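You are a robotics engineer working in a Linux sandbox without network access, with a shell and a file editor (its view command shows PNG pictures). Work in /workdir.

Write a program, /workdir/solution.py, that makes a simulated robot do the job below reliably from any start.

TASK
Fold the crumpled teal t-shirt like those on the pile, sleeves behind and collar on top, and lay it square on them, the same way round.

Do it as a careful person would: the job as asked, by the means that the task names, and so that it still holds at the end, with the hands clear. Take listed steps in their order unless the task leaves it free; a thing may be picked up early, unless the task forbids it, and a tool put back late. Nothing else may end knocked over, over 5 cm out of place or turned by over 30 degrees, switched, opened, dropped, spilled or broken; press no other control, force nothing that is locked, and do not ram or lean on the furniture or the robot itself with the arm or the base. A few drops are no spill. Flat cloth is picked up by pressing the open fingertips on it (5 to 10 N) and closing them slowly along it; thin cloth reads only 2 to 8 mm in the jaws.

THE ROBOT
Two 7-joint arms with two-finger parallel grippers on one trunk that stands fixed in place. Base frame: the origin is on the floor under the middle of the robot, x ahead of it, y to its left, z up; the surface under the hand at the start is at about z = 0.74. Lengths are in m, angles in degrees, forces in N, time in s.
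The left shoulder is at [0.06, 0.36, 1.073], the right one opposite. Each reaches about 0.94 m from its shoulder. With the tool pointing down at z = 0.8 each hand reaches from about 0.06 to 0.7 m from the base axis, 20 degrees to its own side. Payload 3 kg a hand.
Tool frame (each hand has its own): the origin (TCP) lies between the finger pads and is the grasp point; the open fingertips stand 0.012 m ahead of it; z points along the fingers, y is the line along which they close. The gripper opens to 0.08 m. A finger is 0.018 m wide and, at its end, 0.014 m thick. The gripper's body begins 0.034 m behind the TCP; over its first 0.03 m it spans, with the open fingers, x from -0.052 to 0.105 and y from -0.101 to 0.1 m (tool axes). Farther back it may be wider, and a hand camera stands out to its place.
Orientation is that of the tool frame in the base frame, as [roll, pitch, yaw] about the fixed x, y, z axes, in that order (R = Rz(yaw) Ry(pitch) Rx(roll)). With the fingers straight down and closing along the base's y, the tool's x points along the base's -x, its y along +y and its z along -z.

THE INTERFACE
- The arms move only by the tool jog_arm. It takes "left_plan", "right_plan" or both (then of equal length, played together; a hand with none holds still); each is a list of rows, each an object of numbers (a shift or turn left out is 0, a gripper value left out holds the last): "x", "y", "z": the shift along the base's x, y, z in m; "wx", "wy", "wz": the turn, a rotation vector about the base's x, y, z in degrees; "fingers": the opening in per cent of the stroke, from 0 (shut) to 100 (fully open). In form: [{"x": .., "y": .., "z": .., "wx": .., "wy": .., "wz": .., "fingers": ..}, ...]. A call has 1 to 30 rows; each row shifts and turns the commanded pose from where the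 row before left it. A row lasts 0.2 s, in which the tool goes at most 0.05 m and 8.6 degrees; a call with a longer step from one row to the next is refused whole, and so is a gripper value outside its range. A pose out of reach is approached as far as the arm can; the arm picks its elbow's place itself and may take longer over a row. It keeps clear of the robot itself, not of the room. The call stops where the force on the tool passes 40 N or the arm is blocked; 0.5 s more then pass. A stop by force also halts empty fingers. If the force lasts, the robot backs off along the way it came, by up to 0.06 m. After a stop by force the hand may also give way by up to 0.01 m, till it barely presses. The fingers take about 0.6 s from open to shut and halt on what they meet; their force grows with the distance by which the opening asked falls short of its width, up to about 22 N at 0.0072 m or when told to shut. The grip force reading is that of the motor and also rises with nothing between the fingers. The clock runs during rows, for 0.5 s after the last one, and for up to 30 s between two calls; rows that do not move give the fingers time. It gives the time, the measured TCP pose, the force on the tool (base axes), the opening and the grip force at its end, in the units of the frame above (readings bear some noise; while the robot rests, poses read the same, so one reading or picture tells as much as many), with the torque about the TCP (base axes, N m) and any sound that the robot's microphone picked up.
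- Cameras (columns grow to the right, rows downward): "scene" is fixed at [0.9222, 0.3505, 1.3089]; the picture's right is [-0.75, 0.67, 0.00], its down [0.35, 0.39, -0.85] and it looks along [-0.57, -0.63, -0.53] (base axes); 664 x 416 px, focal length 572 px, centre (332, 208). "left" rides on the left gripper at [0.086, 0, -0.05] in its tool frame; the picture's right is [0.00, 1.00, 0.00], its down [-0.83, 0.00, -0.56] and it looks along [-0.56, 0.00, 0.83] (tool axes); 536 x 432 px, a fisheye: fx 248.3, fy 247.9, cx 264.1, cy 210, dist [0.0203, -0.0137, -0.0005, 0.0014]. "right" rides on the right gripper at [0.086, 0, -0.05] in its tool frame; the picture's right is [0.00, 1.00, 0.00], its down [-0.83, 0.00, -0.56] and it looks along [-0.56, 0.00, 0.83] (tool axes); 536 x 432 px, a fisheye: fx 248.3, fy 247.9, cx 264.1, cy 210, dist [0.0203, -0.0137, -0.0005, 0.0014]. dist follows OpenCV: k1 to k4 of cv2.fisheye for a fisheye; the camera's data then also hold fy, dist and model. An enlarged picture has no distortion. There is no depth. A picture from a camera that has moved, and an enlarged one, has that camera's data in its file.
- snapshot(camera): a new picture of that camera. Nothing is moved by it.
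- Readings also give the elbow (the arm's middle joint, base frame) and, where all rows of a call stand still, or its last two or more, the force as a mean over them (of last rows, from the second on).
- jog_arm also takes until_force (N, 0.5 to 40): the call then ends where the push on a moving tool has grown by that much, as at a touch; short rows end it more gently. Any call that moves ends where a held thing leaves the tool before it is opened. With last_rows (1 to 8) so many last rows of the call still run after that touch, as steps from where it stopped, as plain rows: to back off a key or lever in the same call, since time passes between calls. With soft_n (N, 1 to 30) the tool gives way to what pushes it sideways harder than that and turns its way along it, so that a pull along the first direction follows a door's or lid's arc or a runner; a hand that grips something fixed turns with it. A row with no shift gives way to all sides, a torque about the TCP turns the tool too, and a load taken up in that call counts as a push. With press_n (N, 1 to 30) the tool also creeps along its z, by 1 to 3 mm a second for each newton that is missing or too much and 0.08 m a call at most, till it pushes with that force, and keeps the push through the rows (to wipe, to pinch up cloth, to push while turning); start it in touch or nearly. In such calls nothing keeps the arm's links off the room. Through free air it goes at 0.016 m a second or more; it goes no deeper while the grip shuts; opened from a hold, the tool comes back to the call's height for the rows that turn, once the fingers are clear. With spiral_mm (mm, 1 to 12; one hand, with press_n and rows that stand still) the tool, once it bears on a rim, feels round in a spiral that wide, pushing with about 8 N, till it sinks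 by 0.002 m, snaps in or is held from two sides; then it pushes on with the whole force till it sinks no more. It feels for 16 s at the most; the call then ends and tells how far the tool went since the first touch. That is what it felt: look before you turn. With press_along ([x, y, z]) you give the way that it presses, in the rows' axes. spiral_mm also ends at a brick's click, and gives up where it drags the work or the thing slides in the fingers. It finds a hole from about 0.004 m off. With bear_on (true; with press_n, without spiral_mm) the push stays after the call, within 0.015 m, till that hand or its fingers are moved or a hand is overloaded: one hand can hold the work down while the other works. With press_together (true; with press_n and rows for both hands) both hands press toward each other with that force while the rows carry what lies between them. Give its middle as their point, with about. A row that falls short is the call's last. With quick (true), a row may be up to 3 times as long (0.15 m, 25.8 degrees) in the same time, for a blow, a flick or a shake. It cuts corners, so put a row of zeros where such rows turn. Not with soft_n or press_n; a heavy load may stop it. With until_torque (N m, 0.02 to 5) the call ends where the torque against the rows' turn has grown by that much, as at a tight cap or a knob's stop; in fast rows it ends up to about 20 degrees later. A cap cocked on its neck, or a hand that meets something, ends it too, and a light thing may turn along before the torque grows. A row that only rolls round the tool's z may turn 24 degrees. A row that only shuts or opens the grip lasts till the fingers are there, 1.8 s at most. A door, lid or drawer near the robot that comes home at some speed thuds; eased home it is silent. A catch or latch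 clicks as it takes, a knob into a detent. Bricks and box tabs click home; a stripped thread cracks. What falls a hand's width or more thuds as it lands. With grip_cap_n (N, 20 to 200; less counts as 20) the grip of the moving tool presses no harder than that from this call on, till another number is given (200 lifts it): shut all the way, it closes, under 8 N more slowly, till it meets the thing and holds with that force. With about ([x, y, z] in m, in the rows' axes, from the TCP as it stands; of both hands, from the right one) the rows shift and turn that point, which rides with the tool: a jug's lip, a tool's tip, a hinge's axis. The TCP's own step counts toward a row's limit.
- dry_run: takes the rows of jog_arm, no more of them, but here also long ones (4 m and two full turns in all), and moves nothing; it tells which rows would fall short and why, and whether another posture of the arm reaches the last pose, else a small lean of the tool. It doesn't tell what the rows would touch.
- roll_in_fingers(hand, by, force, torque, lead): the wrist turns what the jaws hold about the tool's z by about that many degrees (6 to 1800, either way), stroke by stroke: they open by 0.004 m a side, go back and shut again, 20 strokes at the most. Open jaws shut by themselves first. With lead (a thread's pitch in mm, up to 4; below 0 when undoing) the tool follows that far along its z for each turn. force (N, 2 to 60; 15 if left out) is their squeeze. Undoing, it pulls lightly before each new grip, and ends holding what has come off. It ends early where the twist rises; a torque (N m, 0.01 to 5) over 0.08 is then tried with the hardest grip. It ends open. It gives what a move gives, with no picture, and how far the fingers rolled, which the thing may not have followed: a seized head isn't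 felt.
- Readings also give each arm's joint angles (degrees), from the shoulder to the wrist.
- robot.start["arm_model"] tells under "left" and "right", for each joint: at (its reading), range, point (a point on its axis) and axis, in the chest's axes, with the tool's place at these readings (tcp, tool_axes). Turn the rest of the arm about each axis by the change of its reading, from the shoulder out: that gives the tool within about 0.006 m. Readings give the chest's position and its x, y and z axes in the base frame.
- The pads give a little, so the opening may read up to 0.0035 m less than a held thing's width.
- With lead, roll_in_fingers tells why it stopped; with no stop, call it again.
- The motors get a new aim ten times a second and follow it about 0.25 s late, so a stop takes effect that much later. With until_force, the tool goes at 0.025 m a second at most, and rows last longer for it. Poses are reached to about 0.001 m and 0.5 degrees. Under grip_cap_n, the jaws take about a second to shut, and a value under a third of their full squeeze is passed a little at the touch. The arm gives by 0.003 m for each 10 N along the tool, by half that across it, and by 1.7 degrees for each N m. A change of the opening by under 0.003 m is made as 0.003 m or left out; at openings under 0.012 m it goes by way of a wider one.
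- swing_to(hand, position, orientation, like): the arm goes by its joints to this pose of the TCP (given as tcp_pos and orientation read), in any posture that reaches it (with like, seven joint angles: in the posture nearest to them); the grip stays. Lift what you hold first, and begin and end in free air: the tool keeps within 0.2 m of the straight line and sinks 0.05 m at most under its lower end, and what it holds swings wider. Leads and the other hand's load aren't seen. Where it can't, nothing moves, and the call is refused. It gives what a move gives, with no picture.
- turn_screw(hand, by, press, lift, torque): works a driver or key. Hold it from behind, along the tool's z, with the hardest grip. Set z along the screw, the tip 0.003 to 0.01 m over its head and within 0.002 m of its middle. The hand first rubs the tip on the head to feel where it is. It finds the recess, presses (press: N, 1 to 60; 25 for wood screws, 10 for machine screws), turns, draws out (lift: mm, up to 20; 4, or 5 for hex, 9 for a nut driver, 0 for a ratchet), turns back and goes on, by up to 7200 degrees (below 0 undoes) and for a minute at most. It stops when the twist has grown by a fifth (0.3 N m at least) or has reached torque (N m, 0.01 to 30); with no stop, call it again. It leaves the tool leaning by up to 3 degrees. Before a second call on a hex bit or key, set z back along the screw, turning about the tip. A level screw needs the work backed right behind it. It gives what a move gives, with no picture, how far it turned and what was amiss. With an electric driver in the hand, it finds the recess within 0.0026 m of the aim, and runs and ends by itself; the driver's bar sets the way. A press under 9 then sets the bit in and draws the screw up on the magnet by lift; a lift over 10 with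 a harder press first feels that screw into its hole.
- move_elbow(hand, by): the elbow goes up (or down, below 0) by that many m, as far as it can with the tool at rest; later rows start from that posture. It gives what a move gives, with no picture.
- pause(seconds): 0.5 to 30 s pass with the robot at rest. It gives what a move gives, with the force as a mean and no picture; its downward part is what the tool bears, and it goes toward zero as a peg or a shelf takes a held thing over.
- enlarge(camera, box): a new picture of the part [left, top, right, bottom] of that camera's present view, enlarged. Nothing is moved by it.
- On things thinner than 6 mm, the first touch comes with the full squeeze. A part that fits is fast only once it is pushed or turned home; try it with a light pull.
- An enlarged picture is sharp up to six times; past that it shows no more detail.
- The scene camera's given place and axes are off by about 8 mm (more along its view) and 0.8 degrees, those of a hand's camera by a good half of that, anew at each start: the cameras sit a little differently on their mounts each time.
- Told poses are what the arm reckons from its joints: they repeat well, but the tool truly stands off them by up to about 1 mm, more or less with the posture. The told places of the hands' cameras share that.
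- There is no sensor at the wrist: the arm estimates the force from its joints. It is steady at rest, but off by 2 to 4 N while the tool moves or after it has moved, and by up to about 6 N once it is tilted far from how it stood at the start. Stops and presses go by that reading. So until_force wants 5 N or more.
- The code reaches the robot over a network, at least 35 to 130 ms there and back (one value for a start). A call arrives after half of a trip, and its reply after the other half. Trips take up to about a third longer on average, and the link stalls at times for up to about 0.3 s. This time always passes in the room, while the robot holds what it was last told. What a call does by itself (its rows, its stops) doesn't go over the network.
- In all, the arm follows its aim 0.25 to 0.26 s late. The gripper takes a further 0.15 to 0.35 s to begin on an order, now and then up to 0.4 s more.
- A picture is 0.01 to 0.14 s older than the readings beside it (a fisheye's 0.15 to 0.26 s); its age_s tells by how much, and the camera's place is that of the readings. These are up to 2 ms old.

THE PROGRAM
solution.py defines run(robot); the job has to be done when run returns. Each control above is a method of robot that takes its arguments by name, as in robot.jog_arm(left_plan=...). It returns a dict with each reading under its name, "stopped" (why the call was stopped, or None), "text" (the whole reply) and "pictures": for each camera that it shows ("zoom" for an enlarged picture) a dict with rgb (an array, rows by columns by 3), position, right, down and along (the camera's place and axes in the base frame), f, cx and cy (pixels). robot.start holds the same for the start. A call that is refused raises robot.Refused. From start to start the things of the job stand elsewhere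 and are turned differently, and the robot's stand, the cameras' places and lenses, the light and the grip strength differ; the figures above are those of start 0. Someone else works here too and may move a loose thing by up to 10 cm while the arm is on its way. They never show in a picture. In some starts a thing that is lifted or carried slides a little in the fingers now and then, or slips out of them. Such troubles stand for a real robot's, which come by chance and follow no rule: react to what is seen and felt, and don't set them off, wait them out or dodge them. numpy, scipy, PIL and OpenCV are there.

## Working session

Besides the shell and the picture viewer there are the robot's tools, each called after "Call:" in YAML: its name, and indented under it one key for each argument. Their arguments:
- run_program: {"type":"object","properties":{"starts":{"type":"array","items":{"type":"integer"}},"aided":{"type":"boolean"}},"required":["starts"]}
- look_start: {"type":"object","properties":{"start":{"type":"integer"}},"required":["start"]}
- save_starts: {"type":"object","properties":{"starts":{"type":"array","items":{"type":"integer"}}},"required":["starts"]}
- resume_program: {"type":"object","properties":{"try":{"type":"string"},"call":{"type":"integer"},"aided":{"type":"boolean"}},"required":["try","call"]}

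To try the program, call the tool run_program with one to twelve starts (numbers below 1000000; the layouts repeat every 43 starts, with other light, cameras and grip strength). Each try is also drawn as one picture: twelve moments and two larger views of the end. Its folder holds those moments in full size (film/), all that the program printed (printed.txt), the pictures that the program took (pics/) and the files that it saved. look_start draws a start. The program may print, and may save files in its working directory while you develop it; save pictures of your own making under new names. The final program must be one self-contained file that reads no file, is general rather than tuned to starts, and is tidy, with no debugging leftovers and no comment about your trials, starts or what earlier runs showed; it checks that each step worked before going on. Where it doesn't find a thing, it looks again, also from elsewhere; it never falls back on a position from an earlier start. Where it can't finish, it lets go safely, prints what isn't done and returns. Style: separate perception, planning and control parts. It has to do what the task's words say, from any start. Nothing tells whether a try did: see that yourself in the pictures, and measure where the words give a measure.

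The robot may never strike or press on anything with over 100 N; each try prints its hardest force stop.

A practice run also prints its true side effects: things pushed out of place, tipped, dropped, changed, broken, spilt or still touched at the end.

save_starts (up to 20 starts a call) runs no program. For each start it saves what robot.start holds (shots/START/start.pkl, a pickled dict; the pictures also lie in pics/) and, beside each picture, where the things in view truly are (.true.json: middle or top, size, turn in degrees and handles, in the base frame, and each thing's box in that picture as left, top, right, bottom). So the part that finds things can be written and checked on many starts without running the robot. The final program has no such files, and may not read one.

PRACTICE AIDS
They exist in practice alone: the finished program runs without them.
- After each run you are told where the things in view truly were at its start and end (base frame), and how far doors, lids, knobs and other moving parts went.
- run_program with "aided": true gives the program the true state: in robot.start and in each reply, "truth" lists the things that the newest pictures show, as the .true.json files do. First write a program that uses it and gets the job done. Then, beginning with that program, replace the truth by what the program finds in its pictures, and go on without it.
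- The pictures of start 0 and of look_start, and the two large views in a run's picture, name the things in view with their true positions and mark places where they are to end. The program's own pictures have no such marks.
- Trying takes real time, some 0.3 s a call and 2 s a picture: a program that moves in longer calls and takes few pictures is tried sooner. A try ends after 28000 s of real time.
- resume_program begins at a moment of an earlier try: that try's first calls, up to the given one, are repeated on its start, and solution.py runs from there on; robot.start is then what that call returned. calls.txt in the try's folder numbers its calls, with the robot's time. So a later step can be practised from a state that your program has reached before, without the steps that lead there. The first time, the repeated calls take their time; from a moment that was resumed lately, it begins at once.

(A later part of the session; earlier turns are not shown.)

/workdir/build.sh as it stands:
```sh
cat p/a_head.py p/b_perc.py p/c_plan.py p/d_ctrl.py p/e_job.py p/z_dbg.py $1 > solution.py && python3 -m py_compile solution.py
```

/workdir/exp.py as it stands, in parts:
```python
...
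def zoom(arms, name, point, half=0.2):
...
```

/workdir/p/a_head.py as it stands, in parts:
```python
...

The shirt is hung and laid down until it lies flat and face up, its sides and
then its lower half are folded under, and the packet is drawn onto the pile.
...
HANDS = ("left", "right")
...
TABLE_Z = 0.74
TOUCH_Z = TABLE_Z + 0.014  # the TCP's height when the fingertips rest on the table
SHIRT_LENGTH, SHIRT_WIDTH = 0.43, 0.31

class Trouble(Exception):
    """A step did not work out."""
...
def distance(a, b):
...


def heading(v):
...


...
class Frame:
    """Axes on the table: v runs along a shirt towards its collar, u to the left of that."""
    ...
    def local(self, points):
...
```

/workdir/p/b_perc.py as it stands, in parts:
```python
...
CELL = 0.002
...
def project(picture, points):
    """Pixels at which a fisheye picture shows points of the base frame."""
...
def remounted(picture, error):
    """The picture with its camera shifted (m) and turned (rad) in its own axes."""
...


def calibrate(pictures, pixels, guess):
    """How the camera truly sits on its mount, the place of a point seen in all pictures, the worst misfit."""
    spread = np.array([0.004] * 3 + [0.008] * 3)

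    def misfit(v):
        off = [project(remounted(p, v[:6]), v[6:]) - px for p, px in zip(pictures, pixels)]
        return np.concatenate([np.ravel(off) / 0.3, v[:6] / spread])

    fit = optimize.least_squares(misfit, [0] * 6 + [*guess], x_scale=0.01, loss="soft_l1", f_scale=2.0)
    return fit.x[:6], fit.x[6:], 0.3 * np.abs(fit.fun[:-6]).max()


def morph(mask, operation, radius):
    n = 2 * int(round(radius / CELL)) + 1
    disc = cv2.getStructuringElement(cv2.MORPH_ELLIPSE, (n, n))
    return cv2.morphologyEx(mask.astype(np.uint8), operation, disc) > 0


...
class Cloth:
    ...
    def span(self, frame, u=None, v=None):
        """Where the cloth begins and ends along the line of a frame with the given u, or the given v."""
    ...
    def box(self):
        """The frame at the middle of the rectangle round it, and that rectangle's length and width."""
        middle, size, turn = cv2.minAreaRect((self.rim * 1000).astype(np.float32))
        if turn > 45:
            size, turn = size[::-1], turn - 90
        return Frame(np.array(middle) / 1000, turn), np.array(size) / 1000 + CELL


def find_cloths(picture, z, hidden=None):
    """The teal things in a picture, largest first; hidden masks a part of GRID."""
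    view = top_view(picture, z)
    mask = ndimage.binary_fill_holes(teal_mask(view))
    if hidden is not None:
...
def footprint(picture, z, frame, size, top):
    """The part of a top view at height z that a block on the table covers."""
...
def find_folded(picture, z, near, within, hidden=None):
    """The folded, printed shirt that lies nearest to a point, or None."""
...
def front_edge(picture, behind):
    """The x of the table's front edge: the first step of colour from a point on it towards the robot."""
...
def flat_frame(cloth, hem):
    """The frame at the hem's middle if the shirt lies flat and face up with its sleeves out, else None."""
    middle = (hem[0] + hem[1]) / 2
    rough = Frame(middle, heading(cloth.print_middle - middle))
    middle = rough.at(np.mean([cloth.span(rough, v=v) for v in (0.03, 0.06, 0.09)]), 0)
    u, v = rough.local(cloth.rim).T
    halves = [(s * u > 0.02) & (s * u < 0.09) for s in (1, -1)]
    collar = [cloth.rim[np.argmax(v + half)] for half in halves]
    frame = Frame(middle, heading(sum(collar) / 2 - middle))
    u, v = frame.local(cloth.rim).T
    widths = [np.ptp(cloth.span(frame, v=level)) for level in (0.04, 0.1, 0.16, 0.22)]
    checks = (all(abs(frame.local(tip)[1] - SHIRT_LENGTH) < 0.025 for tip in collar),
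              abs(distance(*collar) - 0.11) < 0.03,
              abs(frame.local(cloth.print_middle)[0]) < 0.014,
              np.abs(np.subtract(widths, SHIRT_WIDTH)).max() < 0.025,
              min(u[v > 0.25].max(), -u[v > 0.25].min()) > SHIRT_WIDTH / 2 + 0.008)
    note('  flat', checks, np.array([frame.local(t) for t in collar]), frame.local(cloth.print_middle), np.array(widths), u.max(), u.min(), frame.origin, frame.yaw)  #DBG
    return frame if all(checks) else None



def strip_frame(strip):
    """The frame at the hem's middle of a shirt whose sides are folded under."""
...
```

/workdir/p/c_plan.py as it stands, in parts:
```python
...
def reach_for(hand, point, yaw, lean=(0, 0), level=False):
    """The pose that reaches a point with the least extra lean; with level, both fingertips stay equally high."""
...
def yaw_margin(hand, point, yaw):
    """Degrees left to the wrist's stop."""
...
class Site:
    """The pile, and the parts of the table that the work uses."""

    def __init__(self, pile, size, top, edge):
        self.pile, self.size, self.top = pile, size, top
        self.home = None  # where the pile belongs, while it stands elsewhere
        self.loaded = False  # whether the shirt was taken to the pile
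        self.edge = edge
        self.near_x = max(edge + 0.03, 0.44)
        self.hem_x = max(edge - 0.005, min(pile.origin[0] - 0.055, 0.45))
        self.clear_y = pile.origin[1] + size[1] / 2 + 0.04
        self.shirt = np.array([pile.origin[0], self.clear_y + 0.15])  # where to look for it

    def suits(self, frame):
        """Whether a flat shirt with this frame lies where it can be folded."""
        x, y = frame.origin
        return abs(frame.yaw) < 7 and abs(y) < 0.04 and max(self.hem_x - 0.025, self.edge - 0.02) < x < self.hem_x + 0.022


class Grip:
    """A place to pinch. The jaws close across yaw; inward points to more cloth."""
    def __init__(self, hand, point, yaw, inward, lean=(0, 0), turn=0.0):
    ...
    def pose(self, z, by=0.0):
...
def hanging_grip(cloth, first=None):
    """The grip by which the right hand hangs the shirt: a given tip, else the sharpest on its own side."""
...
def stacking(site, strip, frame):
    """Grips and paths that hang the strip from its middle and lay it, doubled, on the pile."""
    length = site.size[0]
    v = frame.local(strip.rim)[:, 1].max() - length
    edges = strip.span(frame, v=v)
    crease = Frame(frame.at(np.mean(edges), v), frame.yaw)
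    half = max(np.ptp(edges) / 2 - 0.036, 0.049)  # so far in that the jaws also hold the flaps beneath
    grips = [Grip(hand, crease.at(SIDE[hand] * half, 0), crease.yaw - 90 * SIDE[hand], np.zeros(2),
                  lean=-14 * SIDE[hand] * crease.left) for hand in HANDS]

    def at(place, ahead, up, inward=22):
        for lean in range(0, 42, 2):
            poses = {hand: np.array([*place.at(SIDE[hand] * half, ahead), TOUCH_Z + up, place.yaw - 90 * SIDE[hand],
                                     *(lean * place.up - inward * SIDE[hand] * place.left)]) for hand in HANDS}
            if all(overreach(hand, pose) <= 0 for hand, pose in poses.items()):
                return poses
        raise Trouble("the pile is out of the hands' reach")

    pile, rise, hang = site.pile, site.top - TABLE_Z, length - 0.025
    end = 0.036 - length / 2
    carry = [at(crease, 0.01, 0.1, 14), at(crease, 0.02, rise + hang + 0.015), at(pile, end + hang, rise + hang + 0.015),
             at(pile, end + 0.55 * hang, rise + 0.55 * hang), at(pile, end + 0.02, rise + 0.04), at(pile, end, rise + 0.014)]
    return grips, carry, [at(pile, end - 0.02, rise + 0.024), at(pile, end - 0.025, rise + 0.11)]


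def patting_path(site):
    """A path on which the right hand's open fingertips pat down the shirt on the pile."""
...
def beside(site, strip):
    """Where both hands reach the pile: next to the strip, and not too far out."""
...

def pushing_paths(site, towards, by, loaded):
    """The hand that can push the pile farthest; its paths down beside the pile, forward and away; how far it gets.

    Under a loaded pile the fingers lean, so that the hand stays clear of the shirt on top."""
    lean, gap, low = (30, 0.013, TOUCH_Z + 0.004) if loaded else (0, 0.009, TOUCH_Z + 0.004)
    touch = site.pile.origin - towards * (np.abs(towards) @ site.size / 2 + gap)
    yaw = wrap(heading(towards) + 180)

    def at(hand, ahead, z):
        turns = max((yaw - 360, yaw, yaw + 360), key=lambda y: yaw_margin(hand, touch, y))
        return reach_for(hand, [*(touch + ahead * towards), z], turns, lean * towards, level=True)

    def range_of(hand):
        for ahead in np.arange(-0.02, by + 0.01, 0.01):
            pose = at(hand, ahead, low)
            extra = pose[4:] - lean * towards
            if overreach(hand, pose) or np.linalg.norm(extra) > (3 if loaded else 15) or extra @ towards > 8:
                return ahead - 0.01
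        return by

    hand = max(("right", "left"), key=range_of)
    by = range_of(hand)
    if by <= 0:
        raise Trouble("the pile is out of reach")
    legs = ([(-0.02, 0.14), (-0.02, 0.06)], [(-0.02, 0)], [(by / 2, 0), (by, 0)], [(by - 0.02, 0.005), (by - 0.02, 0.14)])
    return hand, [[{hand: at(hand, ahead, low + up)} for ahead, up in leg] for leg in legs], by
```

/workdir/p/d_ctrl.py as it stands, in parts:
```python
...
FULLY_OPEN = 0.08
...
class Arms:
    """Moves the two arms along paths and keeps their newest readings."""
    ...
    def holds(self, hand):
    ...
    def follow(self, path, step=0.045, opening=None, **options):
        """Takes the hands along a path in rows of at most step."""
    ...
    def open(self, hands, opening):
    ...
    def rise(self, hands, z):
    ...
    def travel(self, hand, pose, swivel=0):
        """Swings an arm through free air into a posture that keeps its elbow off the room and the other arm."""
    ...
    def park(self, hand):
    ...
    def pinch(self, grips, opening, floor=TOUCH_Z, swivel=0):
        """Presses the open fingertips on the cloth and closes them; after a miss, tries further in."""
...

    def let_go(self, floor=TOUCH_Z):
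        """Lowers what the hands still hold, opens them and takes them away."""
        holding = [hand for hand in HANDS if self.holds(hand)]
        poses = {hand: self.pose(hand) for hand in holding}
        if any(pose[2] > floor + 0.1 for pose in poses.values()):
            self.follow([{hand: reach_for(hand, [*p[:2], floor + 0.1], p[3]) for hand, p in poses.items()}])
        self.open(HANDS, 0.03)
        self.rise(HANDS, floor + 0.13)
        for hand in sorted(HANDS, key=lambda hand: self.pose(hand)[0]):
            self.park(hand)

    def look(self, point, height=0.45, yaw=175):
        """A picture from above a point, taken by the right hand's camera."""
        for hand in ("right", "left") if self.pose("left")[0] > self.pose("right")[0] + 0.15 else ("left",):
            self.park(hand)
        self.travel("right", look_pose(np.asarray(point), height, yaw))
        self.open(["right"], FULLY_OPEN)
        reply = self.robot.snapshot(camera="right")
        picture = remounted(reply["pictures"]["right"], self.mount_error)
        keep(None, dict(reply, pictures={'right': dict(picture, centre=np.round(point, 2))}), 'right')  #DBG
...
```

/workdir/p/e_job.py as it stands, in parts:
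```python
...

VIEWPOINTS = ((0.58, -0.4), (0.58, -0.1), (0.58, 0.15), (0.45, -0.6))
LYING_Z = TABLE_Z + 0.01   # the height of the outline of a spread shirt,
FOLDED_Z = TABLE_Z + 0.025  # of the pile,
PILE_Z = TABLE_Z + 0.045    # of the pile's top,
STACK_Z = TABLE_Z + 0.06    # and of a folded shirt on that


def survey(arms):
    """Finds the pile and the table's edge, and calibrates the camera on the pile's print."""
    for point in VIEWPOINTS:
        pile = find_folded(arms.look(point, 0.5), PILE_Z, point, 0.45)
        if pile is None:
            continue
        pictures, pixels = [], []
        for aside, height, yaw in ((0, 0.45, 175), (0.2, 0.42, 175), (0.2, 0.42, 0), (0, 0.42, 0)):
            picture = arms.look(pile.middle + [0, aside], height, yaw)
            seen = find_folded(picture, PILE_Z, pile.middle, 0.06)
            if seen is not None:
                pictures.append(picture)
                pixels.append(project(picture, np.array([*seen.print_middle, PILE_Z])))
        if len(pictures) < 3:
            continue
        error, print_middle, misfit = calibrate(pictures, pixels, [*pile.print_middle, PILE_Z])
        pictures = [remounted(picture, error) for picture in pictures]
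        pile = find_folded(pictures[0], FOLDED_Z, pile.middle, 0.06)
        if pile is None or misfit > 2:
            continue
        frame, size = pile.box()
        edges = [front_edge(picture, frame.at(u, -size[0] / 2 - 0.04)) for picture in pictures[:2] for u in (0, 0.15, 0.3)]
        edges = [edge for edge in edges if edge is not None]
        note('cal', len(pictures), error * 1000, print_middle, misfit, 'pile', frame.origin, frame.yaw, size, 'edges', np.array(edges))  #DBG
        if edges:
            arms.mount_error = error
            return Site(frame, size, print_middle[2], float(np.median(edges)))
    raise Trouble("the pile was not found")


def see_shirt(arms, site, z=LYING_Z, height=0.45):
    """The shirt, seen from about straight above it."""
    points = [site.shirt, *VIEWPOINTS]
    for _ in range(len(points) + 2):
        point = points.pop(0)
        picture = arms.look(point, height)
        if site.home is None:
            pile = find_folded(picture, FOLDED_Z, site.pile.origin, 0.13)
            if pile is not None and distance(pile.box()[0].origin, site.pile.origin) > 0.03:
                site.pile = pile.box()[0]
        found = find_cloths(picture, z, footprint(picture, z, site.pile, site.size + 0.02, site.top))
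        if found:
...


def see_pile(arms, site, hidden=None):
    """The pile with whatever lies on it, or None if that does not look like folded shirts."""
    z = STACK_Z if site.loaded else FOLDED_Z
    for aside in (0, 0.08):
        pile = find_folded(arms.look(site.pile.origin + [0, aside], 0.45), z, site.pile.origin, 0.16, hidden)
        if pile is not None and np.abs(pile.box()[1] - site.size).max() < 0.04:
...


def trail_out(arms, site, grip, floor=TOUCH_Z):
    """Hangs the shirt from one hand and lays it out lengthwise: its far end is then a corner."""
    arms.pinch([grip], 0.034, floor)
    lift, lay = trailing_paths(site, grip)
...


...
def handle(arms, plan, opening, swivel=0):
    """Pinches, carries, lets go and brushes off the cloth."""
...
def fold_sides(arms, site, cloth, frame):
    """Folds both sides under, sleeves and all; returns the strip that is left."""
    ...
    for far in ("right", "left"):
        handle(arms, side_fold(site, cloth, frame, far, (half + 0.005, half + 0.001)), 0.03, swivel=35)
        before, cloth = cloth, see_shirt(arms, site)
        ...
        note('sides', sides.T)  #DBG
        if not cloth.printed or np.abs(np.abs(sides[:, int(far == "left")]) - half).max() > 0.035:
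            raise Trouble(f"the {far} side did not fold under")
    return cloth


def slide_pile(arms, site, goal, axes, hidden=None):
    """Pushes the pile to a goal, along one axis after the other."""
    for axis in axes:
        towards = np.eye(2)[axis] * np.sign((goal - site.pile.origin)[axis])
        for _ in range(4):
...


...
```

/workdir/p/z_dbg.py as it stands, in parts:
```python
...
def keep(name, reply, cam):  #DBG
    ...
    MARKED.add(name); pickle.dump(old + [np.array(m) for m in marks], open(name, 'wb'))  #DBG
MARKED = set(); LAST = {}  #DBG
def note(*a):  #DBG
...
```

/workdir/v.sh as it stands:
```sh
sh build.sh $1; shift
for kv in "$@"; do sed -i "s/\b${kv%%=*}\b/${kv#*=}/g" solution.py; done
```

View /workdir/view/a.png

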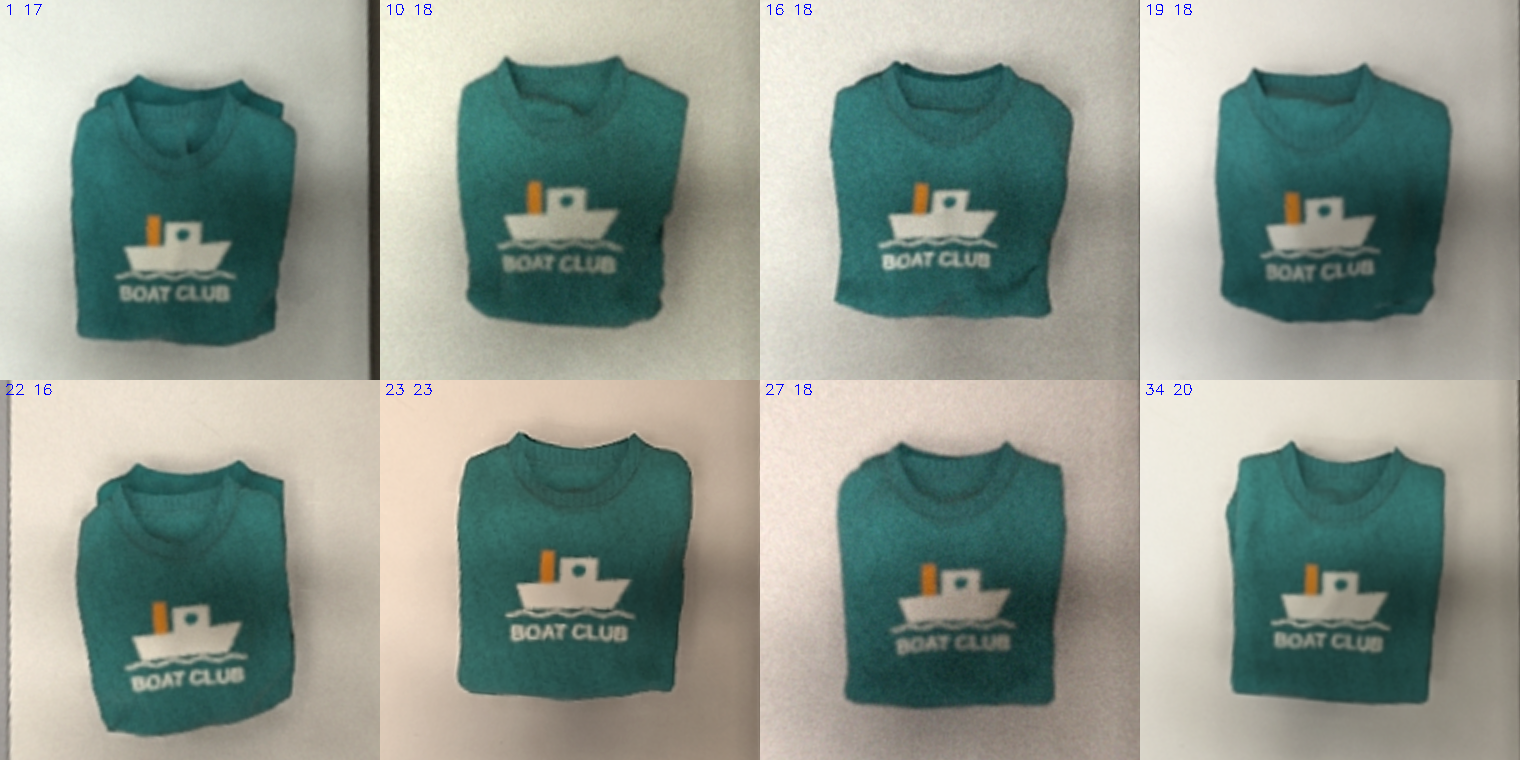

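```bash
cd /workdir; for s in 1 22 27; do echo == $s; tac runs/057_start$s/log.txt | awk '/press_n/{print; exit} {print}' | tac | sed 's/wall=[0-9]* //; s/stop=None//; s/g=[0-9.]* //g; s/l:\[0.36[^r]*r:/r:/; s/(the readings.*measured one//; s/, /,/g; s/0\.\([0-9]\)/.\1/g' | grep -v "17[45]\.[0-9]*,\(19\|20\)" | cut -c1-300 | head -17; done; tail -28 runs/057_start22/calls.txt | tr '\n' ';'; head -1 runs/057_start22/notes.txt
```

```text
== 1
t=293.6 {'press_n': 7}  l:[.646,.046,.758,-91.1,-.275,-14.297] w=.0076 E=[.35,.31,1.22] q3=23.6 r:[.646,-.053,.758,89.325,.755,14.192] w=.0083 E=[.32,-.24,1.24] q3=3.6 
t=30.2 {}  l:[.441,-.155,.825,-87.3,1.032,-21.876] w=.0074 E=[.27,.22,1.28] q3=27.7 r:[.443,-.259,.822,92.153,-1.573,21.557] w=.0082 E=[.18,-.34,1.37] q3=7.9 
t=301.2 {}  l:[.423,-.156,.804,-87.422,1.374,-22.061] w=.0078 E=[.27,.21,1.27] q3=25.3 r:[.426,-.26,.802,92.257,-1.136,21.572] w=.0082 E=[.2,-.33,1.37] q3=5.4 
t=304.2 {}  l:[.423,-.156,.806,-87.483,1.536,-21.954] w=.0166 E=[.27,.21,1.28] q3=25.3 r:[.426,-.26,.804,92.3,-.867,21.583] w=.017 E=[.19,-.33,1.37] q3=5.6 
t=306.1 {}  l:[.395,-.157,.89,-87.635,.234,-21.809] w=.0166 E=[.23,.25,1.33] q3=35.0 r:[.398,-.261,.89,92.656,-1.779,21.942] w=.0172 E=[.08,-.35,1.4] q3=4.5 
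t=309.0 swing left [-11.0,-46.0,-.0,155.0,-.0,72.0,-56.0] [-11.0,-46.0,-1.0,155.0,-.0,71.0,-56.0]  r:[.398,-.261,.89,92.656,-1.779,21.942] w=.0172 E=[.08,-.35,1.4] q3=4.5 
t=313.8 swing right [2.0,-8.0,-.0,159.0,.0,29.0,17.0] [14.0,-8.0,6.0,158.0,1.0,29.0,16.0]  r:[.424,-.23,.894,2.4,.104,-.096] w=.0172 E=[.1,-.34,1.4] q3=5.6 
t=32.4 {}  r:[.502,-.227,.821,2.4,-.204,.092] w=.0653 E=[.21,-.31,1.36] q3=.5 
t=325.9 {}  r:[.54,-.181,.894,2.4,-.104,.096] w=.0653 E=[.19,-.31,1.37] q3=2.1 
t=335.6 swing right [4.0,2.0,-.0,118.0,-25.0,65.0,-35.0] [38.0,2.0,2.0,118.0,-26.0,65.0,-34.0]  r:[.498,-.081,.898,89.827,-.0,-3.1] w=.08 E=[.2,-.24,1.34] q3=1.9 
t=336.6 {}  r:[.498,-.081,.819,89.827,-.0,-3.1] w=.08 E=[.24,-.22,1.31] q3=1.4 
t=339.6 {'until_force': 12}  r:[.498,-.081,.758,9.247,-.053,-29.901] w=.08 E=[.26,-.2,1.28] q3=.7 
t=343.2 {} stop=stopped in row 16 (right hand): the force on the tool passed its limit at 40 N 
t=345.4 {}  r:[.497,-.274,.758,9.22,-.158,-29.901] w=.0301 E=[.26,-.27,1.32] q3=-11.2 stops so far: 1,the hardest at 40 N
t=346.8 {}  r:[.497,-.275,.904,9.247,-.054,-29.701] w=.0301 E=[.16,-.32,1.38] q3=-8.6 stops so far: 1,the hardest at 40 N
t=349.0 swing right [3.0,-47.0,7.0,155.0,5.0,72.0,-39.0] [4.0,-47.0,6.0,155.0,5.0,72.0,-38.0]  r:[.36,-.3,1.1,44.9,-.071,-.212] w=.0301 E=[-.11,-.36,1.35] q3=6.3 stops so far: 1,the hardest at 40 N
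t=351.9 swing right [4.0,2.0,-.0,118.0,-25.0,65.0,-35.0] [38.0,2.0,1.0,118.0,-26.0,65.0,-34.0]  r:[.498,-.081,.898,9.1,.053,-3.2] w=.0301 E=[.2,-.24,1.34] q3=1.2 stops so far: 1,the hardest at 40 N
== 22
t=302.2 {'press_n': 7}  l:[.65,.04,.758,-89.364,.447,-13.796] w=.0078 E=[.35,.31,1.22] q3=24.2 r:[.649,-.056,.757,9.188,.052,14.0] w=.0067 E=[.32,-.25,1.24] q3=3.8 
t=308.8 {}  l:[.429,-.154,.808,-87.7,.883,-21.982] w=.0074 E=[.28,.22,1.27] q3=27.3 r:[.435,-.255,.81,92.181,-.738,21.888] w=.0063 E=[.19,-.33,1.37] q3=1.7 
t=309.7 {}  l:[.423,-.155,.801,-87.702,1.365,-22.163] w=.0078 E=[.28,.22,1.27] q3=25.9 r:[.427,-.256,.801,92.203,-.367,21.902] w=.0063 E=[.2,-.33,1.37] q3=8.0 
t=312.5 {}  l:[.423,-.155,.804,-87.782,1.428,-22.162] w=.0174 E=[.27,.22,1.27] q3=26.1 r:[.427,-.257,.803,92.184,-.264,21.906] w=.017 E=[.2,-.33,1.37] q3=8.1 
t=314.3 {}  l:[.392,-.157,.887,-87.434,.306,-21.709] w=.017 E=[.23,.25,1.33] q3=35.6 r:[.398,-.256,.89,92.498,-1.442,22.158] w=.017 E=[.08,-.35,1.4] q3=7.0 
t=317.2 swing left [-11.0,-47.0,-.0,155.0,-.0,72.0,-56.0] [-11.0,-47.0,-1.0,155.0,-.0,71.0,-56.0]  r:[.398,-.256,.89,92.498,-1.442,22.158] w=.017 E=[.08,-.35,1.4] q3=6.9 
t=321.3 swing right [2.0,-7.0,.0,159.0,.0,29.0,18.0] [18.0,-7.0,2.0,159.0,.0,28.0,17.0]  r:[.422,-.227,.892,2.5,.2,.009] w=.017 E=[.1,-.34,1.4] q3=2.2 
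t=327.9 {}  r:[.503,-.224,.804,2.699,-.142,.894] w=.0644 E=[.23,-.31,1.35] q3=1.6 
t=333.2 {}  r:[.539,-.179,.892,2.5,-.195,-.109] w=.0644 E=[.19,-.31,1.37] q3=1.8 
t=338.0 swing right [1.0,-42.0,18.0,154.0,3.0,48.0,-152.0] [12.0,-41.0,16.0,154.0,.0,48.0,-15.0]  r:[.412,-.195,1.114,174.818,2.126,-1.729] w=.0644 E=[-.09,-.37,1.36] q3=15.8 
t=339.2 {}  r:[.412,-.195,1.114,174.818,2.027,-1.72] w=.0795 E=[-.09,-.37,1.36] q3=15.8 
t=34.9 {}  r:[.412,-.195,1.114,174.818,2.027,-1.72] w=.0296 E=[-.09,-.37,1.36] q3=15.8 
t=341.7 {}  r:[.412,-.195,1.114,174.818,2.027,-1.72] w=.0296 E=[-.09,-.37,1.36] q3=15.8 
t=345.2 swing right [3.0,-47.0,7.0,155.0,5.0,72.0,-39.0] [4.0,-47.0,7.0,155.0,5.0,72.0,-38.0]  r:[.359,-.299,1.1,45.1,-.141,-.142] w=.0296 E=[-.11,-.36,1.35] q3=6.6 
t=348.1 swing right [4.0,2.0,-.0,118.0,-25.0,65.0,-35.0] [38.0,2.0,2.0,118.0,-26.0,65.0,-34.0]  r:[.496,-.079,.898,89.954,.157,-3.1] w=.0296 E=[.2,-.24,1.34] q3=2.1 
t=349.6 {}  r:[.496,-.08,.818,89.993,-.367,-3.0] w=.0799 E=[.24,-.22,1.31] q3=1.6 
t=352.8 {'until_force': 12}  r:[.496,-.08,.758,9.227,.209,-29.899] w=.0799 E=[.26,-.2,1.28] q3=-.8 
== 27
t=292.4 {'press_n': 7}  l:[.591,.05,.759,-89.813,.732,-14.098] w=.0072 E=[.32,.3,1.25] q3=21.5 r:[.591,-.054,.758,9.639,.336,13.805] w=.0072 E=[.3,-.24,1.26] q3=4.1 
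t=299.0 {}  l:[.403,-.16,.85,-87.298,.572,-22.198] w=.0068 E=[.25,.23,1.3] q3=29.3 r:[.408,-.269,.85,92.497,-1.433,21.959] w=.0068 E=[.13,-.34,1.39] q3=-.5 
t=30.2 {}  r:[.371,-.271,.812,92.478,-1.331,21.963] w=.0068 E=[.16,-.33,1.38] q3=1.4 
t=301.4 {}  r:[.371,-.271,.811,92.497,-1.429,21.859] w=.0169 E=[.16,-.33,1.38] q3=1.5 
t=303.0 {}  l:[.343,-.164,.91,-87.919,.696,-21.789] w=.0173 E=[.19,.25,1.35] q3=35.2 r:[.347,-.272,.91,92.4,-.93,22.181] w=.0169 E=[-.0,-.37,1.39] q3=.8 
t=305.6 swing left [-11.0,-47.0,-.0,155.0,-.0,72.0,-56.0] [-1.0,-46.0,-1.0,155.0,-.0,71.0,-56.0]  r:[.347,-.272,.91,92.4,-.93,22.181] w=.0169 E=[-.0,-.37,1.39] q3=.8 
t=309.6 swing right [17.0,-19.0,5.0,168.0,3.0,31.0,17.0] [17.0,-19.0,6.0,168.0,3.0,31.0,17.0]  r:[.371,-.239,.906,2.3,.204,-.092] w=.0169 E=[.03,-.36,1.4] q3=5.6 
t=316.2 {}  r:[.451,-.236,.81,2.399,-.408,.183] w=.0652 E=[.2,-.32,1.37] q3=5.4 
t=321.6 {}  r:[.49,-.19,.907,2.399,-.308,.187] w=.0655 E=[.15,-.33,1.39] q3=9.0 
t=331.6 swing right [42.0,13.0,-.0,127.0,-25.0,63.0,-32.0] [4.0,14.0,2.0,127.0,-25.0,63.0,-31.0]  r:[.445,-.088,.898,89.9,-.053,-3.3] w=.0799 E=[.18,-.26,1.36] q3=2.4 
t=332.6 {}  r:[.446,-.088,.818,89.874,-.156,-29.6] w=.0799 E=[.21,-.23,1.33] q3=1.8 
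t=335.6 {'until_force': 12}  r:[.444,-.089,.758,9.28,.419,-29.998] w=.0799 E=[.24,-.2,1.3] q3=-.6 
t=341.2 {}  r:[.446,-.441,.758,9.0,-.0,-3.2] w=.0799 E=[.26,-.32,1.33] q3=-29.3 
t=343.0 {}  r:[.445,-.419,.898,9.067,-.419,-29.801] w=.0799 E=[.11,-.37,1.4] q3=-24.9 
t=357.1 swing right [3.0,-47.0,7.0,155.0,5.0,72.0,-39.0] [4.0,-47.0,6.0,155.0,5.0,72.0,-38.0]  r:[.36,-.3,1.099,45.2,.0,-.141] w=.0306 E=[-.12,-.36,1.35] q3=6.3 
117 285.7 s jog_arm;118 285.8 s snapshot;119 287.8 s swing_to;120 291.8 s jog_arm;121 293.7 s jog_arm;122 295.7 s jog_arm;123 302.2 s jog_arm;124 308.8 s jog_arm;125 309.7 s jog_arm;126 312.5 s jog_arm;127 314.3 s jog_arm;128 317.2 s swing_to;129 321.3 s swing_to;130 327.9 s jog_arm;131 333.2 s jog_arm;132 338.0 s swing_to;133 339.2 s jog_arm;134 339.4 s snapshot;135 340.9 s jog_arm;136 341.7 s jog_arm;137 345.2 s swing_to;138 348.1 s swing_to;139 349.6 s jog_arm;140 352.8 s jog_arm;141 354.7 s jog_arm;142 360.4 s jog_arm;143 361.6 s jog_arm;144 364.2 s swing_to;[5] cal 4 [3.304, -0.387, -0.169, 5.493, -9.63, 1.194] [0.462, -0.395, 0.772] 0.236 pile [0.498, -0.395] 0.0 [0.218, 0.18] edges [0.269, 0.267, 0.267, 0.269, 0.269, 0.269]
```

```bash
cd /workdir; cat > exp_e4.py <<'E'
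def main(robot):
    arms = Arms(robot)
    p = arms.pose('right'); p[2] = ZZ; p[5] = -LL
    def tell(n):
        s = arms.state; note(n, arms.pose('right'), s['right_wrist_force'], s['right_wrist_torque'], s['stopped'])
    arms.follow([{'right': p}], until_force=12); tell('low')
    for k in range(3):
        q = p.copy(); q[1] = (-0.14, -0.2, -0.28)[k] if SPLIT else -0.28
        try: arms.follow([{'right': q}], step=STEP)
        except Trouble: pass
        tell(k)
        r = robot.snapshot(camera='right'); keep(f'h{k}', r, 'right')
        note([(t['centre'], t.get('tilt'), t.get('yaw')) for t in r['truth'] if 'shirt' in t['name']])
        zoom(arms, f'z{k}', [0.5, arms.pose('right')[1] - 0.05, 0.78], 0.16)
        if arms.state['stopped'] or not SPLIT: break
E
cat exp_h.py exp_e4.py > exp.py; sh v.sh exp.py ATTEMPTS=1 ZZ=0.758 LL=30 SPLIT=0 STEP=0.015
```

```text
(no output)
```

Call:
resume_program:
  try: "runs/057_start22"
  call: 139
  aided: true

```text
start 22: the program ran to its end; ended at 361 s after 4 calls; force stops 0; side effects: ts tee is still touched; picture: runs/058_start22/film.png
truly, at the start (base frame, m): teal t-shirt middle [0.482, -0.087, 0.766], its own corners (two of the hem, then the upper outer ends) [[0.403, -0.169, 0.742], [0.438, 0.001, 0.747], [0.484, -0.044, 0.741], [0.465, -0.129, 0.741]], the middle of its top edge [0.516, -0.024, 0.751], 22% lying open; folded teal t-shirt middle [0.5, -0.397, 0.771], turned -89.0 degrees; folded teal t-shirt middle [0.51, -0.393, 0.75], turned -91.0 degrees
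truly, at the end (base frame, m): teal t-shirt middle [0.474, -0.378, 0.795], its own corners (two of the hem, then the upper outer ends) [[0.53, -0.32, 0.783], [0.547, -0.422, 0.785], [0.537, -0.385, 0.791], [0.529, -0.346, 0.786]], the middle of its top edge [0.59, -0.392, 0.783], 29% lying open; folded teal t-shirt middle [0.495, -0.383, 0.771], turned -93.0 degrees; folded teal t-shirt middle [0.502, -0.389, 0.75], turned -93.0 degrees
```

```bash
cd /workdir; cat runs/058*/notes.txt | cut -c1-300; python3 tools/m.py 58 600 h0 z0
```

```text
[0] low [0.496, -0.08, 0.758, 89.92, -0.314, -29.9] [-0.1, -0.6, 2.2] [0.08, -0.04, -0.14] None
[0] 0 [0.496, -0.281, 0.757, 89.993, -0.367, -29.9] [-0.2, 0.2, 1.1] [0.15, -0.05, -0.11] None
[0] [([0.474, -0.378, 0.795], None, None), ([0.495, -0.383, 0.771], 0, -93.0), ([0.502, -0.389, 0.75], 0, -93.0)]
```

View /workdir/view/a.png

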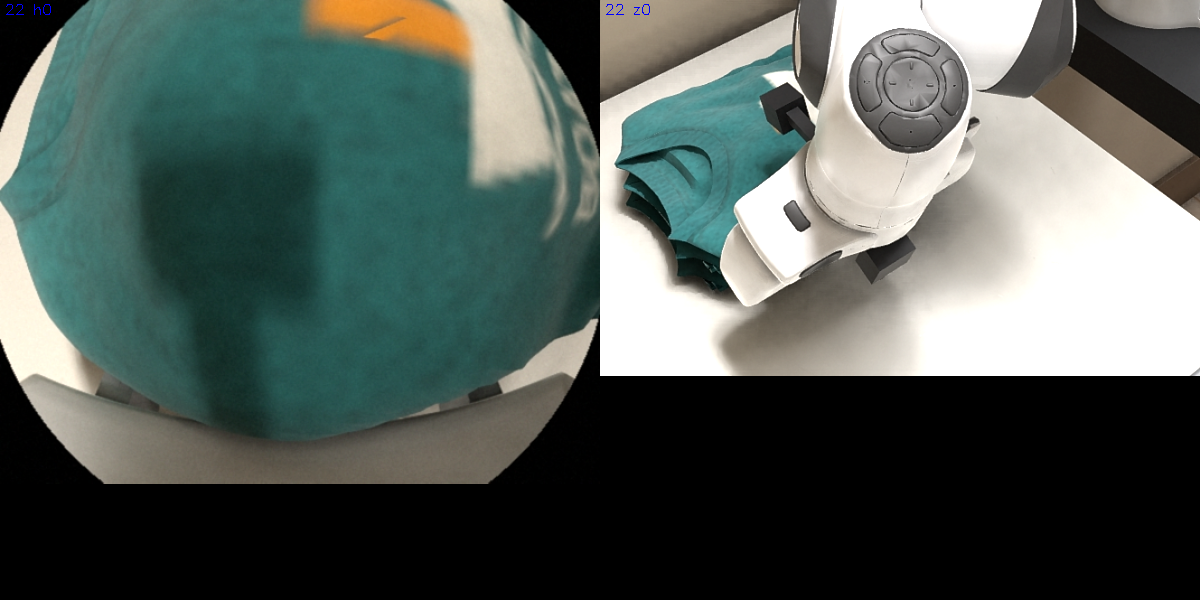

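```bash
cd /workdir; cp -r p p_old3; python3 - <<'E'
def rep(a,b):
    global s
    assert a in s, a
    s=s.replace(a,b)
def between(a,b=None):
    return s[s.index(a):(s.index(b) if b else None)]

s=open('p/b_perc.py').read()
rep(between('def calibrate(','def morph('),'''def calibrate(pictures, pixels, guess, z):
    """How the camera truly sits on its mount, from one point at height z seen in all pictures; the worst misfit."""
    spread = np.array([0.004] * 3 + [0.008] * 3)

    def misfit(v):
        off = [project(remounted(p, v[:6]), np.array([*v[6:], z])) - px for p, px in zip(pictures, pixels)]
        return np.concatenate([np.ravel(off) / 0.3, v[:6] / spread])

    fit = optimize.least_squares(misfit, [0] * 6 + [*guess], x_scale=0.01, loss="soft_l1", f_scale=2.0)
    return fit.x[:6], 0.3 * np.abs(fit.fun[:-6]).max()


''')
rep('''        return Frame(np.array(middle) / 1000, turn), np.array(size) / 1000 + CELL
''','''        return Frame(np.array(middle) / 1000, turn), np.array(size) / 1000 + CELL

    def shape(self):
        """Its length, its width and the place of the print within them."""
        frame, size = self.box()
        return np.array([*size, *frame.local(self.print_middle)])
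''')
rep("    return frame if all(checks) else None\n\n\n\n","    return frame if all(checks) else None\n\n\n")
open('p/b_perc.py','w').write(s)

s=open('p/c_plan.py').read()
rep(between('    def __init__(self, pile, size, top, edge):','    def suits('),'''    def __init__(self, pile, top, edge):
        self.pile, self.size = pile.box()
        self.print_place = self.pile.local(pile.print_middle)
        self.top, self.edge = top, edge
        self.home = None  # where the pile belongs, while it stands elsewhere
        self.loaded = False  # whether the shirt was taken to the pile
        self.overhang = np.zeros(2)  # how far the shirt on the pile shifts the middle of its outline
        self.near_x = max(edge + 0.03, 0.44)
        self.hem_x = max(edge - 0.005, min(self.pile.origin[0] - 0.055, 0.45))
        self.clear_y = self.pile.origin[1] + self.size[1] / 2 + 0.04
        self.shirt = np.array([self.pile.origin[0], self.clear_y + 0.15])  # where to look for it

''')
rep("np.ptp(edges) / 2 - 0.036","np.ptp(edges) / 2 - 0.031")
rep("end = 0.036 - length / 2","end = 0.038 - length / 2")
rep(between('def pushing_paths('),'''def pushing(site, towards):
    """The right hand's pose for pushing the pile, as a function of how far it has pushed and how high it is.

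    At a loaded pile the fingers lean, so that the hand stays clear of the shirt on top."""
    lean, gap = (30, 0.013) if site.loaded else (0, 0.009)
    touch = site.pile.origin - towards * (np.abs(towards) @ site.size / 2 + gap)
    yaw = max(heading(towards) + np.array([-180, 180]), key=lambda yaw: yaw_margin("right", touch, yaw))

    def at(ahead, up=0.0):
        point = [*(touch + ahead * towards), TOUCH_Z + 0.004 + up]
        return {"right": reach_for("right", point, yaw, lean * towards, level=True)}

    return at


def clearing(site, fallen):
    """A grip on the shirt that lies on the pile or has fallen by it, the height there, and a path to heap it up aside."""
    if fallen:
        grip, floor = hanging_grip(fallen, fallen.rim[distance(fallen.rim, site.pile.origin).argmax()]), TOUCH_Z
    else:
        grip, floor = Grip("right", site.pile.at(0, -0.05), site.pile.yaw + 90, site.pile.up), site.top + FINGERTIP
    x, y = site.near_x + 0.1, min(site.pile.origin[1] + 0.32, 0.1)
    heap = [reach_for("right", [x, y - aside, TABLE_Z + up], grip.yaw) for aside, up in ((0, 0.54), (0, 0.3), (0.02, 0.08))]
    return grip, floor, [{"right": pose} for pose in (grip.pose(TABLE_Z + 0.3), *heap)]
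''')
open('p/c_plan.py','w').write(s)

s=open('p/a_head.py').read()
rep('''TOUCH_Z = TABLE_Z + 0.014  # the TCP's height when the fingertips rest on the table
''','''FINGERTIP = 0.014  # the TCP's height over what the fingertips rest on
TOUCH_Z = TABLE_Z + FINGERTIP
''')
rep(between('The shirt is hung','"""\nimport'),'''The shirt is hung and laid down until it lies flat and face up, and its sides
are folded under. Picked up across its middle it hangs doubled, and is laid
so on the pile. That takes both hands, so the pile is first slid within their
reach, and afterwards back to where it stood.
''')
open('p/a_head.py','w').write(s)

s=open('p/d_ctrl.py').read()
rep(between('    def let_go(','    def look('),'''    def feel(self, point, above):
        """The height of what the right hand's fingertips meet on their way down from a height above a point."""
        self.travel("right", reach_for("right", [*point, above + 0.08], 0))
        self.follow([{"right": reach_for("right", [*point, above], 0)}], opening=0.04)
        self.follow([{"right": reach_for("right", [*point, TOUCH_Z], 0)}], step=0.004, until_force=6)
        z = self.pose("right")[2] - FINGERTIP
        note('felt', z, self.state['right_wrist_force'])  #DBG
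        self.rise(["right"], above + 0.08)
        return z

    def lower(self):
        """Lets what the hands hold down to the table."""
        poses = {hand: self.pose(hand) for hand in HANDS if self.holds(hand)}
        if any(pose[2] > TOUCH_Z + 0.11 for pose in poses.values()):
            self.follow([{hand: reach_for(hand, [*p[:2], TOUCH_Z + 0.11], p[3], p[4:]) for hand, p in poses.items()}])

    def let_go(self):
        """Puts down what the hands hold and takes them away, as far as that can be done."""
        nearer, farther = sorted(HANDS, key=lambda hand: self.pose(hand)[0])
        for step in (self.lower, lambda: self.open(HANDS, 0.03), lambda: self.rise(HANDS, TOUCH_Z + 0.16),
                     lambda: self.park(nearer), lambda: self.park(farther)):
            try:
                step()
            except (Trouble, self.robot.Refused) as trouble:
                print(f"Letting go: {trouble}.")

''')
open('p/d_ctrl.py','w').write(s)

s=open('p/e_job.py').read()
rep(between('VIEWPOINTS =','def see_shirt('),'''VIEWPOINTS = ((0.58, -0.4), (0.58, -0.1), (0.58, 0.15), (0.45, -0.6))
LYING_Z = TABLE_Z + 0.01  # the height of a spread shirt's outline
PILE_Z = TABLE_Z + 0.045  # about that of the pile's top
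TRIES = 5


def outline_z(top):
    """The height at which the outline of a pile is seen from above."""
    return TABLE_Z + 0.6 * (top - TABLE_Z)


def survey(arms):
    """Finds the pile, its height and the table's edge, and calibrates the camera on the pile's print."""
    for point in VIEWPOINTS:
        pile = find_folded(arms.look(point, 0.5), PILE_Z, point, 0.45)
        top = TABLE_Z if pile is None else arms.feel(pile.middle, PILE_Z + 0.06)
        if top < TABLE_Z + 0.01:
            continue
        pictures, pixels = [], []
        for aside, height, yaw in ((0, 0.45, 175), (0.2, 0.42, 175), (0.2, 0.42, 0), (0, 0.42, 0)):
            picture = arms.look(pile.middle + [0, aside], height, yaw)
            seen = find_folded(picture, top, pile.middle, 0.06)
            if seen is not None:
                pictures.append(picture)
                pixels.append(project(picture, np.array([*seen.print_middle, top])))
        if len(pictures) < 3:
            continue
        error, misfit = calibrate(pictures, pixels, pile.print_middle, top)
        pictures = [remounted(picture, error) for picture in pictures]
        pile = find_folded(pictures[0], outline_z(top), pile.middle, 0.06)
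        if pile is None or misfit > 2:
            continue
        frame, size = pile.box()
        edges = [front_edge(picture, frame.at(u, -size[0] / 2 - 0.04)) for picture in pictures[:2] for u in (0, 0.15, 0.3)]
        edges = [edge for edge in edges if edge is not None]
        note('cal', len(pictures), error * 1000, top, misfit, 'pile', frame.origin, frame.yaw, pile.shape(), 'edges', np.array(edges))  #DBG
        if edges:
            arms.mount_error = error
            return Site(pile, top, float(np.median(edges)))
    raise Trouble("the pile was not found")


def off_pile(picture, site):
    """The teal things in a picture that are not the pile."""
    return find_cloths(picture, LYING_Z, footprint(picture, LYING_Z, site.pile, site.size + 0.02, site.top))


''')
rep("def see_shirt(arms, site, z=LYING_Z, height=0.45):","def see_shirt(arms, site):")
rep("picture = arms.look(point, height)\n        if site.home","picture = arms.look(point)\n        if site.home")
rep("find_folded(picture, FOLDED_Z, site.pile.origin, 0.13)","find_folded(picture, outline_z(site.top), site.pile.origin, 0.13)")
rep("found = find_cloths(picture, z, footprint(picture, z, site.pile, site.size + 0.02, site.top))","found = off_pile(picture, site)")
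rep("z = STACK_Z if site.loaded else FOLDED_Z","z = site.top + 0.015 if site.loaded else outline_z(site.top)")
rep("arms.look(site.pile.origin + [0, aside], 0.45)","arms.look(site.pile.origin + [0, aside])")
rep("def trail_out(arms, site, grip, floor=TOUCH_Z):","def trail_out(arms, site, grip):")
rep("arms.pinch([grip], 0.034, floor)","arms.pinch([grip], 0.034)")
rep("(half + 0.005, half + 0.001)","(half + 0.006, half - 0.005)")
rep("np.abs(np.abs(sides[:, int(far == \"left\")]) - half).max() > 0.035:","np.abs(np.abs(sides[:, int(far == \"left\")]) - half).max() > 0.03:")
rep('''            raise Trouble(f"the {far} side did not fold under")
    return cloth
''','''            raise Trouble(f"the {far} side did not fold under")
    frame = strip_frame(cloth)
    sides = np.array([cloth.span(frame, v=v) for v in np.linspace(0.02, 0.36, 8)])
    note('strip', sides.T, frame.local(cloth.print_middle))  #DBG
    if np.abs(np.abs(sides) - half + 0.002).max() > 0.018 or abs(frame.local(cloth.print_middle)[0] - site.print_place[0]) > 0.015:
        raise Trouble("the sides are not straight and even")
    return cloth
''')
rep(between('def slide_pile('),'''def push_pile(arms, site, towards, by):
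    """One push; it ends early if the fingers meet anything firm."""
    at = pushing(site, towards)
    arms.park("left")
    arms.travel("right", at(-0.02, 0.14)["right"])
    arms.follow([at(-0.02, 0.06)], opening=FULLY_OPEN)
    arms.follow([at(-0.02)], until_force=12)
    if not arms.state["stopped"]:
        arms.follow([at(by / 2), at(by)], until_force=15)
    off = arms.pose("right") - at(0)["right"]
    done = off[:2] @ towards
    note('  push', by, done, arms.state['stopped'], arms.state['right_wrist_force'])  #DBG
    site.pile = Frame(site.pile.origin + max(done, 0) * towards, site.pile.yaw)
    arms.follow([at(done - 0.02, off[2] + 0.005), at(done - 0.02, 0.14)])


def slide_pile(arms, site, goal, axes, hidden=None):
    """Pushes the pile to a goal, along one axis after the other."""
    for axis in axes:
        towards = np.eye(2)[axis] * np.sign((goal - site.pile.origin)[axis])
        for _ in range(8):
            by = (goal - site.pile.origin) @ towards
            if by < 0.015:
                break
            push_pile(arms, site, towards, by)
            seen = see_pile(arms, site, hidden)
            if seen is not None:
                site.pile = Frame(seen.box()[0].origin - site.overhang, seen.box()[0].yaw)
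            note('pushed', towards, by, site.pile.origin, site.pile.yaw, seen is not None)  #DBG
    if distance(site.pile.origin, goal) > 0.035:
        raise Trouble("the pile did not slide where it should")


def fetch_pile(arms, site, strip):
    """Slides the pile to where both hands reach it."""
    pile = see_pile(arms, site)
    if pile is None:
        raise Trouble("the pile was not found again")
    site.home = site.pile = pile.box()[0]
    slide_pile(arms, site, beside(site, strip), (1, 0), morph(strip.mask, cv2.MORPH_DILATE, 0.006))


def return_pile(arms, site):
    if site.home is not None:
        slide_pile(arms, site, site.home.origin, (0, 1))
        site.home = None


def stack(arms, site):
    """Lays the strip, doubled, on the pile and pats it down; returns the stack if it is neat."""
    strip = see_shirt(arms, site)
    plan = stacking(site, strip, strip_frame(strip))
    site.loaded = True
    handle(arms, plan, 0.07)
    pats = patting_path(site)
    arms.park("left")
    arms.travel("right", pats[0]["right"])
    arms.follow(pats[1:], step=0.025, opening=0.065)
    top = see_pile(arms, site)
    if top is None:
        raise Trouble("the shirt does not lie folded on the pile")
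    site.overhang = top.box()[0].origin - site.pile.origin
    tell_truth(site, top)  #DBG
    if np.any(np.abs(site.pile.local(top.rim)).max(0) > site.size[::-1] / 2 + 0.02):
        raise Trouble("the shirt sticks out over the pile")
    if np.abs(site.pile.local(top.print_middle) - site.print_place).max() > 0.018:
        raise Trouble("the shirt does not lie square on the pile")
    return top


def clear_pile(arms, site):
    """Takes a shirt that went badly onto the pile off it again."""
    for _ in range(3 if site.loaded else 0):
        fallen = off_pile(arms.look(site.pile.origin + [0, 0.1]), site)
        if fallen and distance(fallen[0].points, site.pile.origin).min() > 0.17:
            site.loaded, site.overhang, site.shirt = False, np.zeros(2), fallen[0].middle
            return
        grip, floor, path = clearing(site, fallen[0] if fallen else None)
        arms.pinch([grip], 0.034, floor)
        arms.follow(path)
        arms.let_go()
    if site.loaded:
        raise Trouble("the shirt did not come off the pile")


def fold_and_stack(arms, site):
    """One go at the whole job, from however things lie."""
    clear_pile(arms, site)
    return_pile(arms, site)
    cloth, frame = spread(arms, site)
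    fetch_pile(arms, site, fold_sides(arms, site, cloth, frame))
    neat = stack(arms, site)
    return_pile(arms, site)
    top = see_pile(arms, site)
    if top: tell_truth(site, top)  #DBG
    if top is None or np.abs(top.shape() - neat.shape()).max() > 0.012:
        raise Trouble("the shirt shifted while the pile was slid back")


def run(robot):
    arms, site = Arms(robot), None
    for _ in range(TRIES):
        try:
            site = site or survey(arms)
            fold_and_stack(arms, site)
            print("The shirt lies folded on the pile.")
            return
        except (Trouble, robot.Refused) as trouble:
            note('TROUBLE', trouble)  #DBG
            print(f"This go failed: {trouble}.")
        finally:
            arms.let_go()
    print("Not done: the shirt does not lie neatly folded on the pile.")
    try:
        if site:
            return_pile(arms, site)
    except (Trouble, robot.Refused) as trouble:
        print(f"Not done either: the pile is not back in its place ({trouble}).")
    arms.let_go()
''')
open('p/e_job.py','w').write(s)

s=open('p/z_dbg.py').read()
rep("MARKED = set()","""def tell_truth(site, top):  #DBG
    u, v = site.pile.local(top.rim).T  #DBG
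    T = [t for t in LAST.get('truth') or [] if 'shirt' in t['name']]  #DBG
    if len(T) > 1 and 'corners' in T[0]: F = Frame(T[1]['centre'][:2], T[1]['yaw'] + 90); note('  truth', F.local(np.array(T[0]['corners'])[:, :2]), 'own', F.local(np.array(T[0]['own_corners'])[:, :2]), 'neck', F.local(np.array(T[0]['neck'][:2])), T[0]['top_z'], 'est', F.local(site.pile.origin))  #DBG
    note('stacked', np.array([u.min(), u.max(), v.min(), v.max()]), site.pile.local(top.print_middle) - site.print_place, top.area / top.box()[1].prod())  #DBG
MARKED = set()""")
open('p/z_dbg.py','w').write(s)
E
sh build.sh; python3 -m pyflakes solution.py 2>/dev/null | head; cat > tools/r.sh <<'E'
for r in runs/$1*; do echo "== ${r##*start} $(grep -c 'spread' $r/notes.txt) spreads; grips $(grep pinch $r/notes.txt | tail -1 | grep -o '\], 0\.[0-9]*)' | tr -d '],)\n')"; grep "${2:-strip\|stacked\|truth\|TROUBLE\|trouble\|Error\|push .*stopped\|felt}" $r/notes.txt | sed 's/, /,/g; s/\b0\.\([0-9]\)/.\1/g; s/own.*neck/neck/' | cut -c1-${3:-170}; done
E
```

```text
(no output)
```

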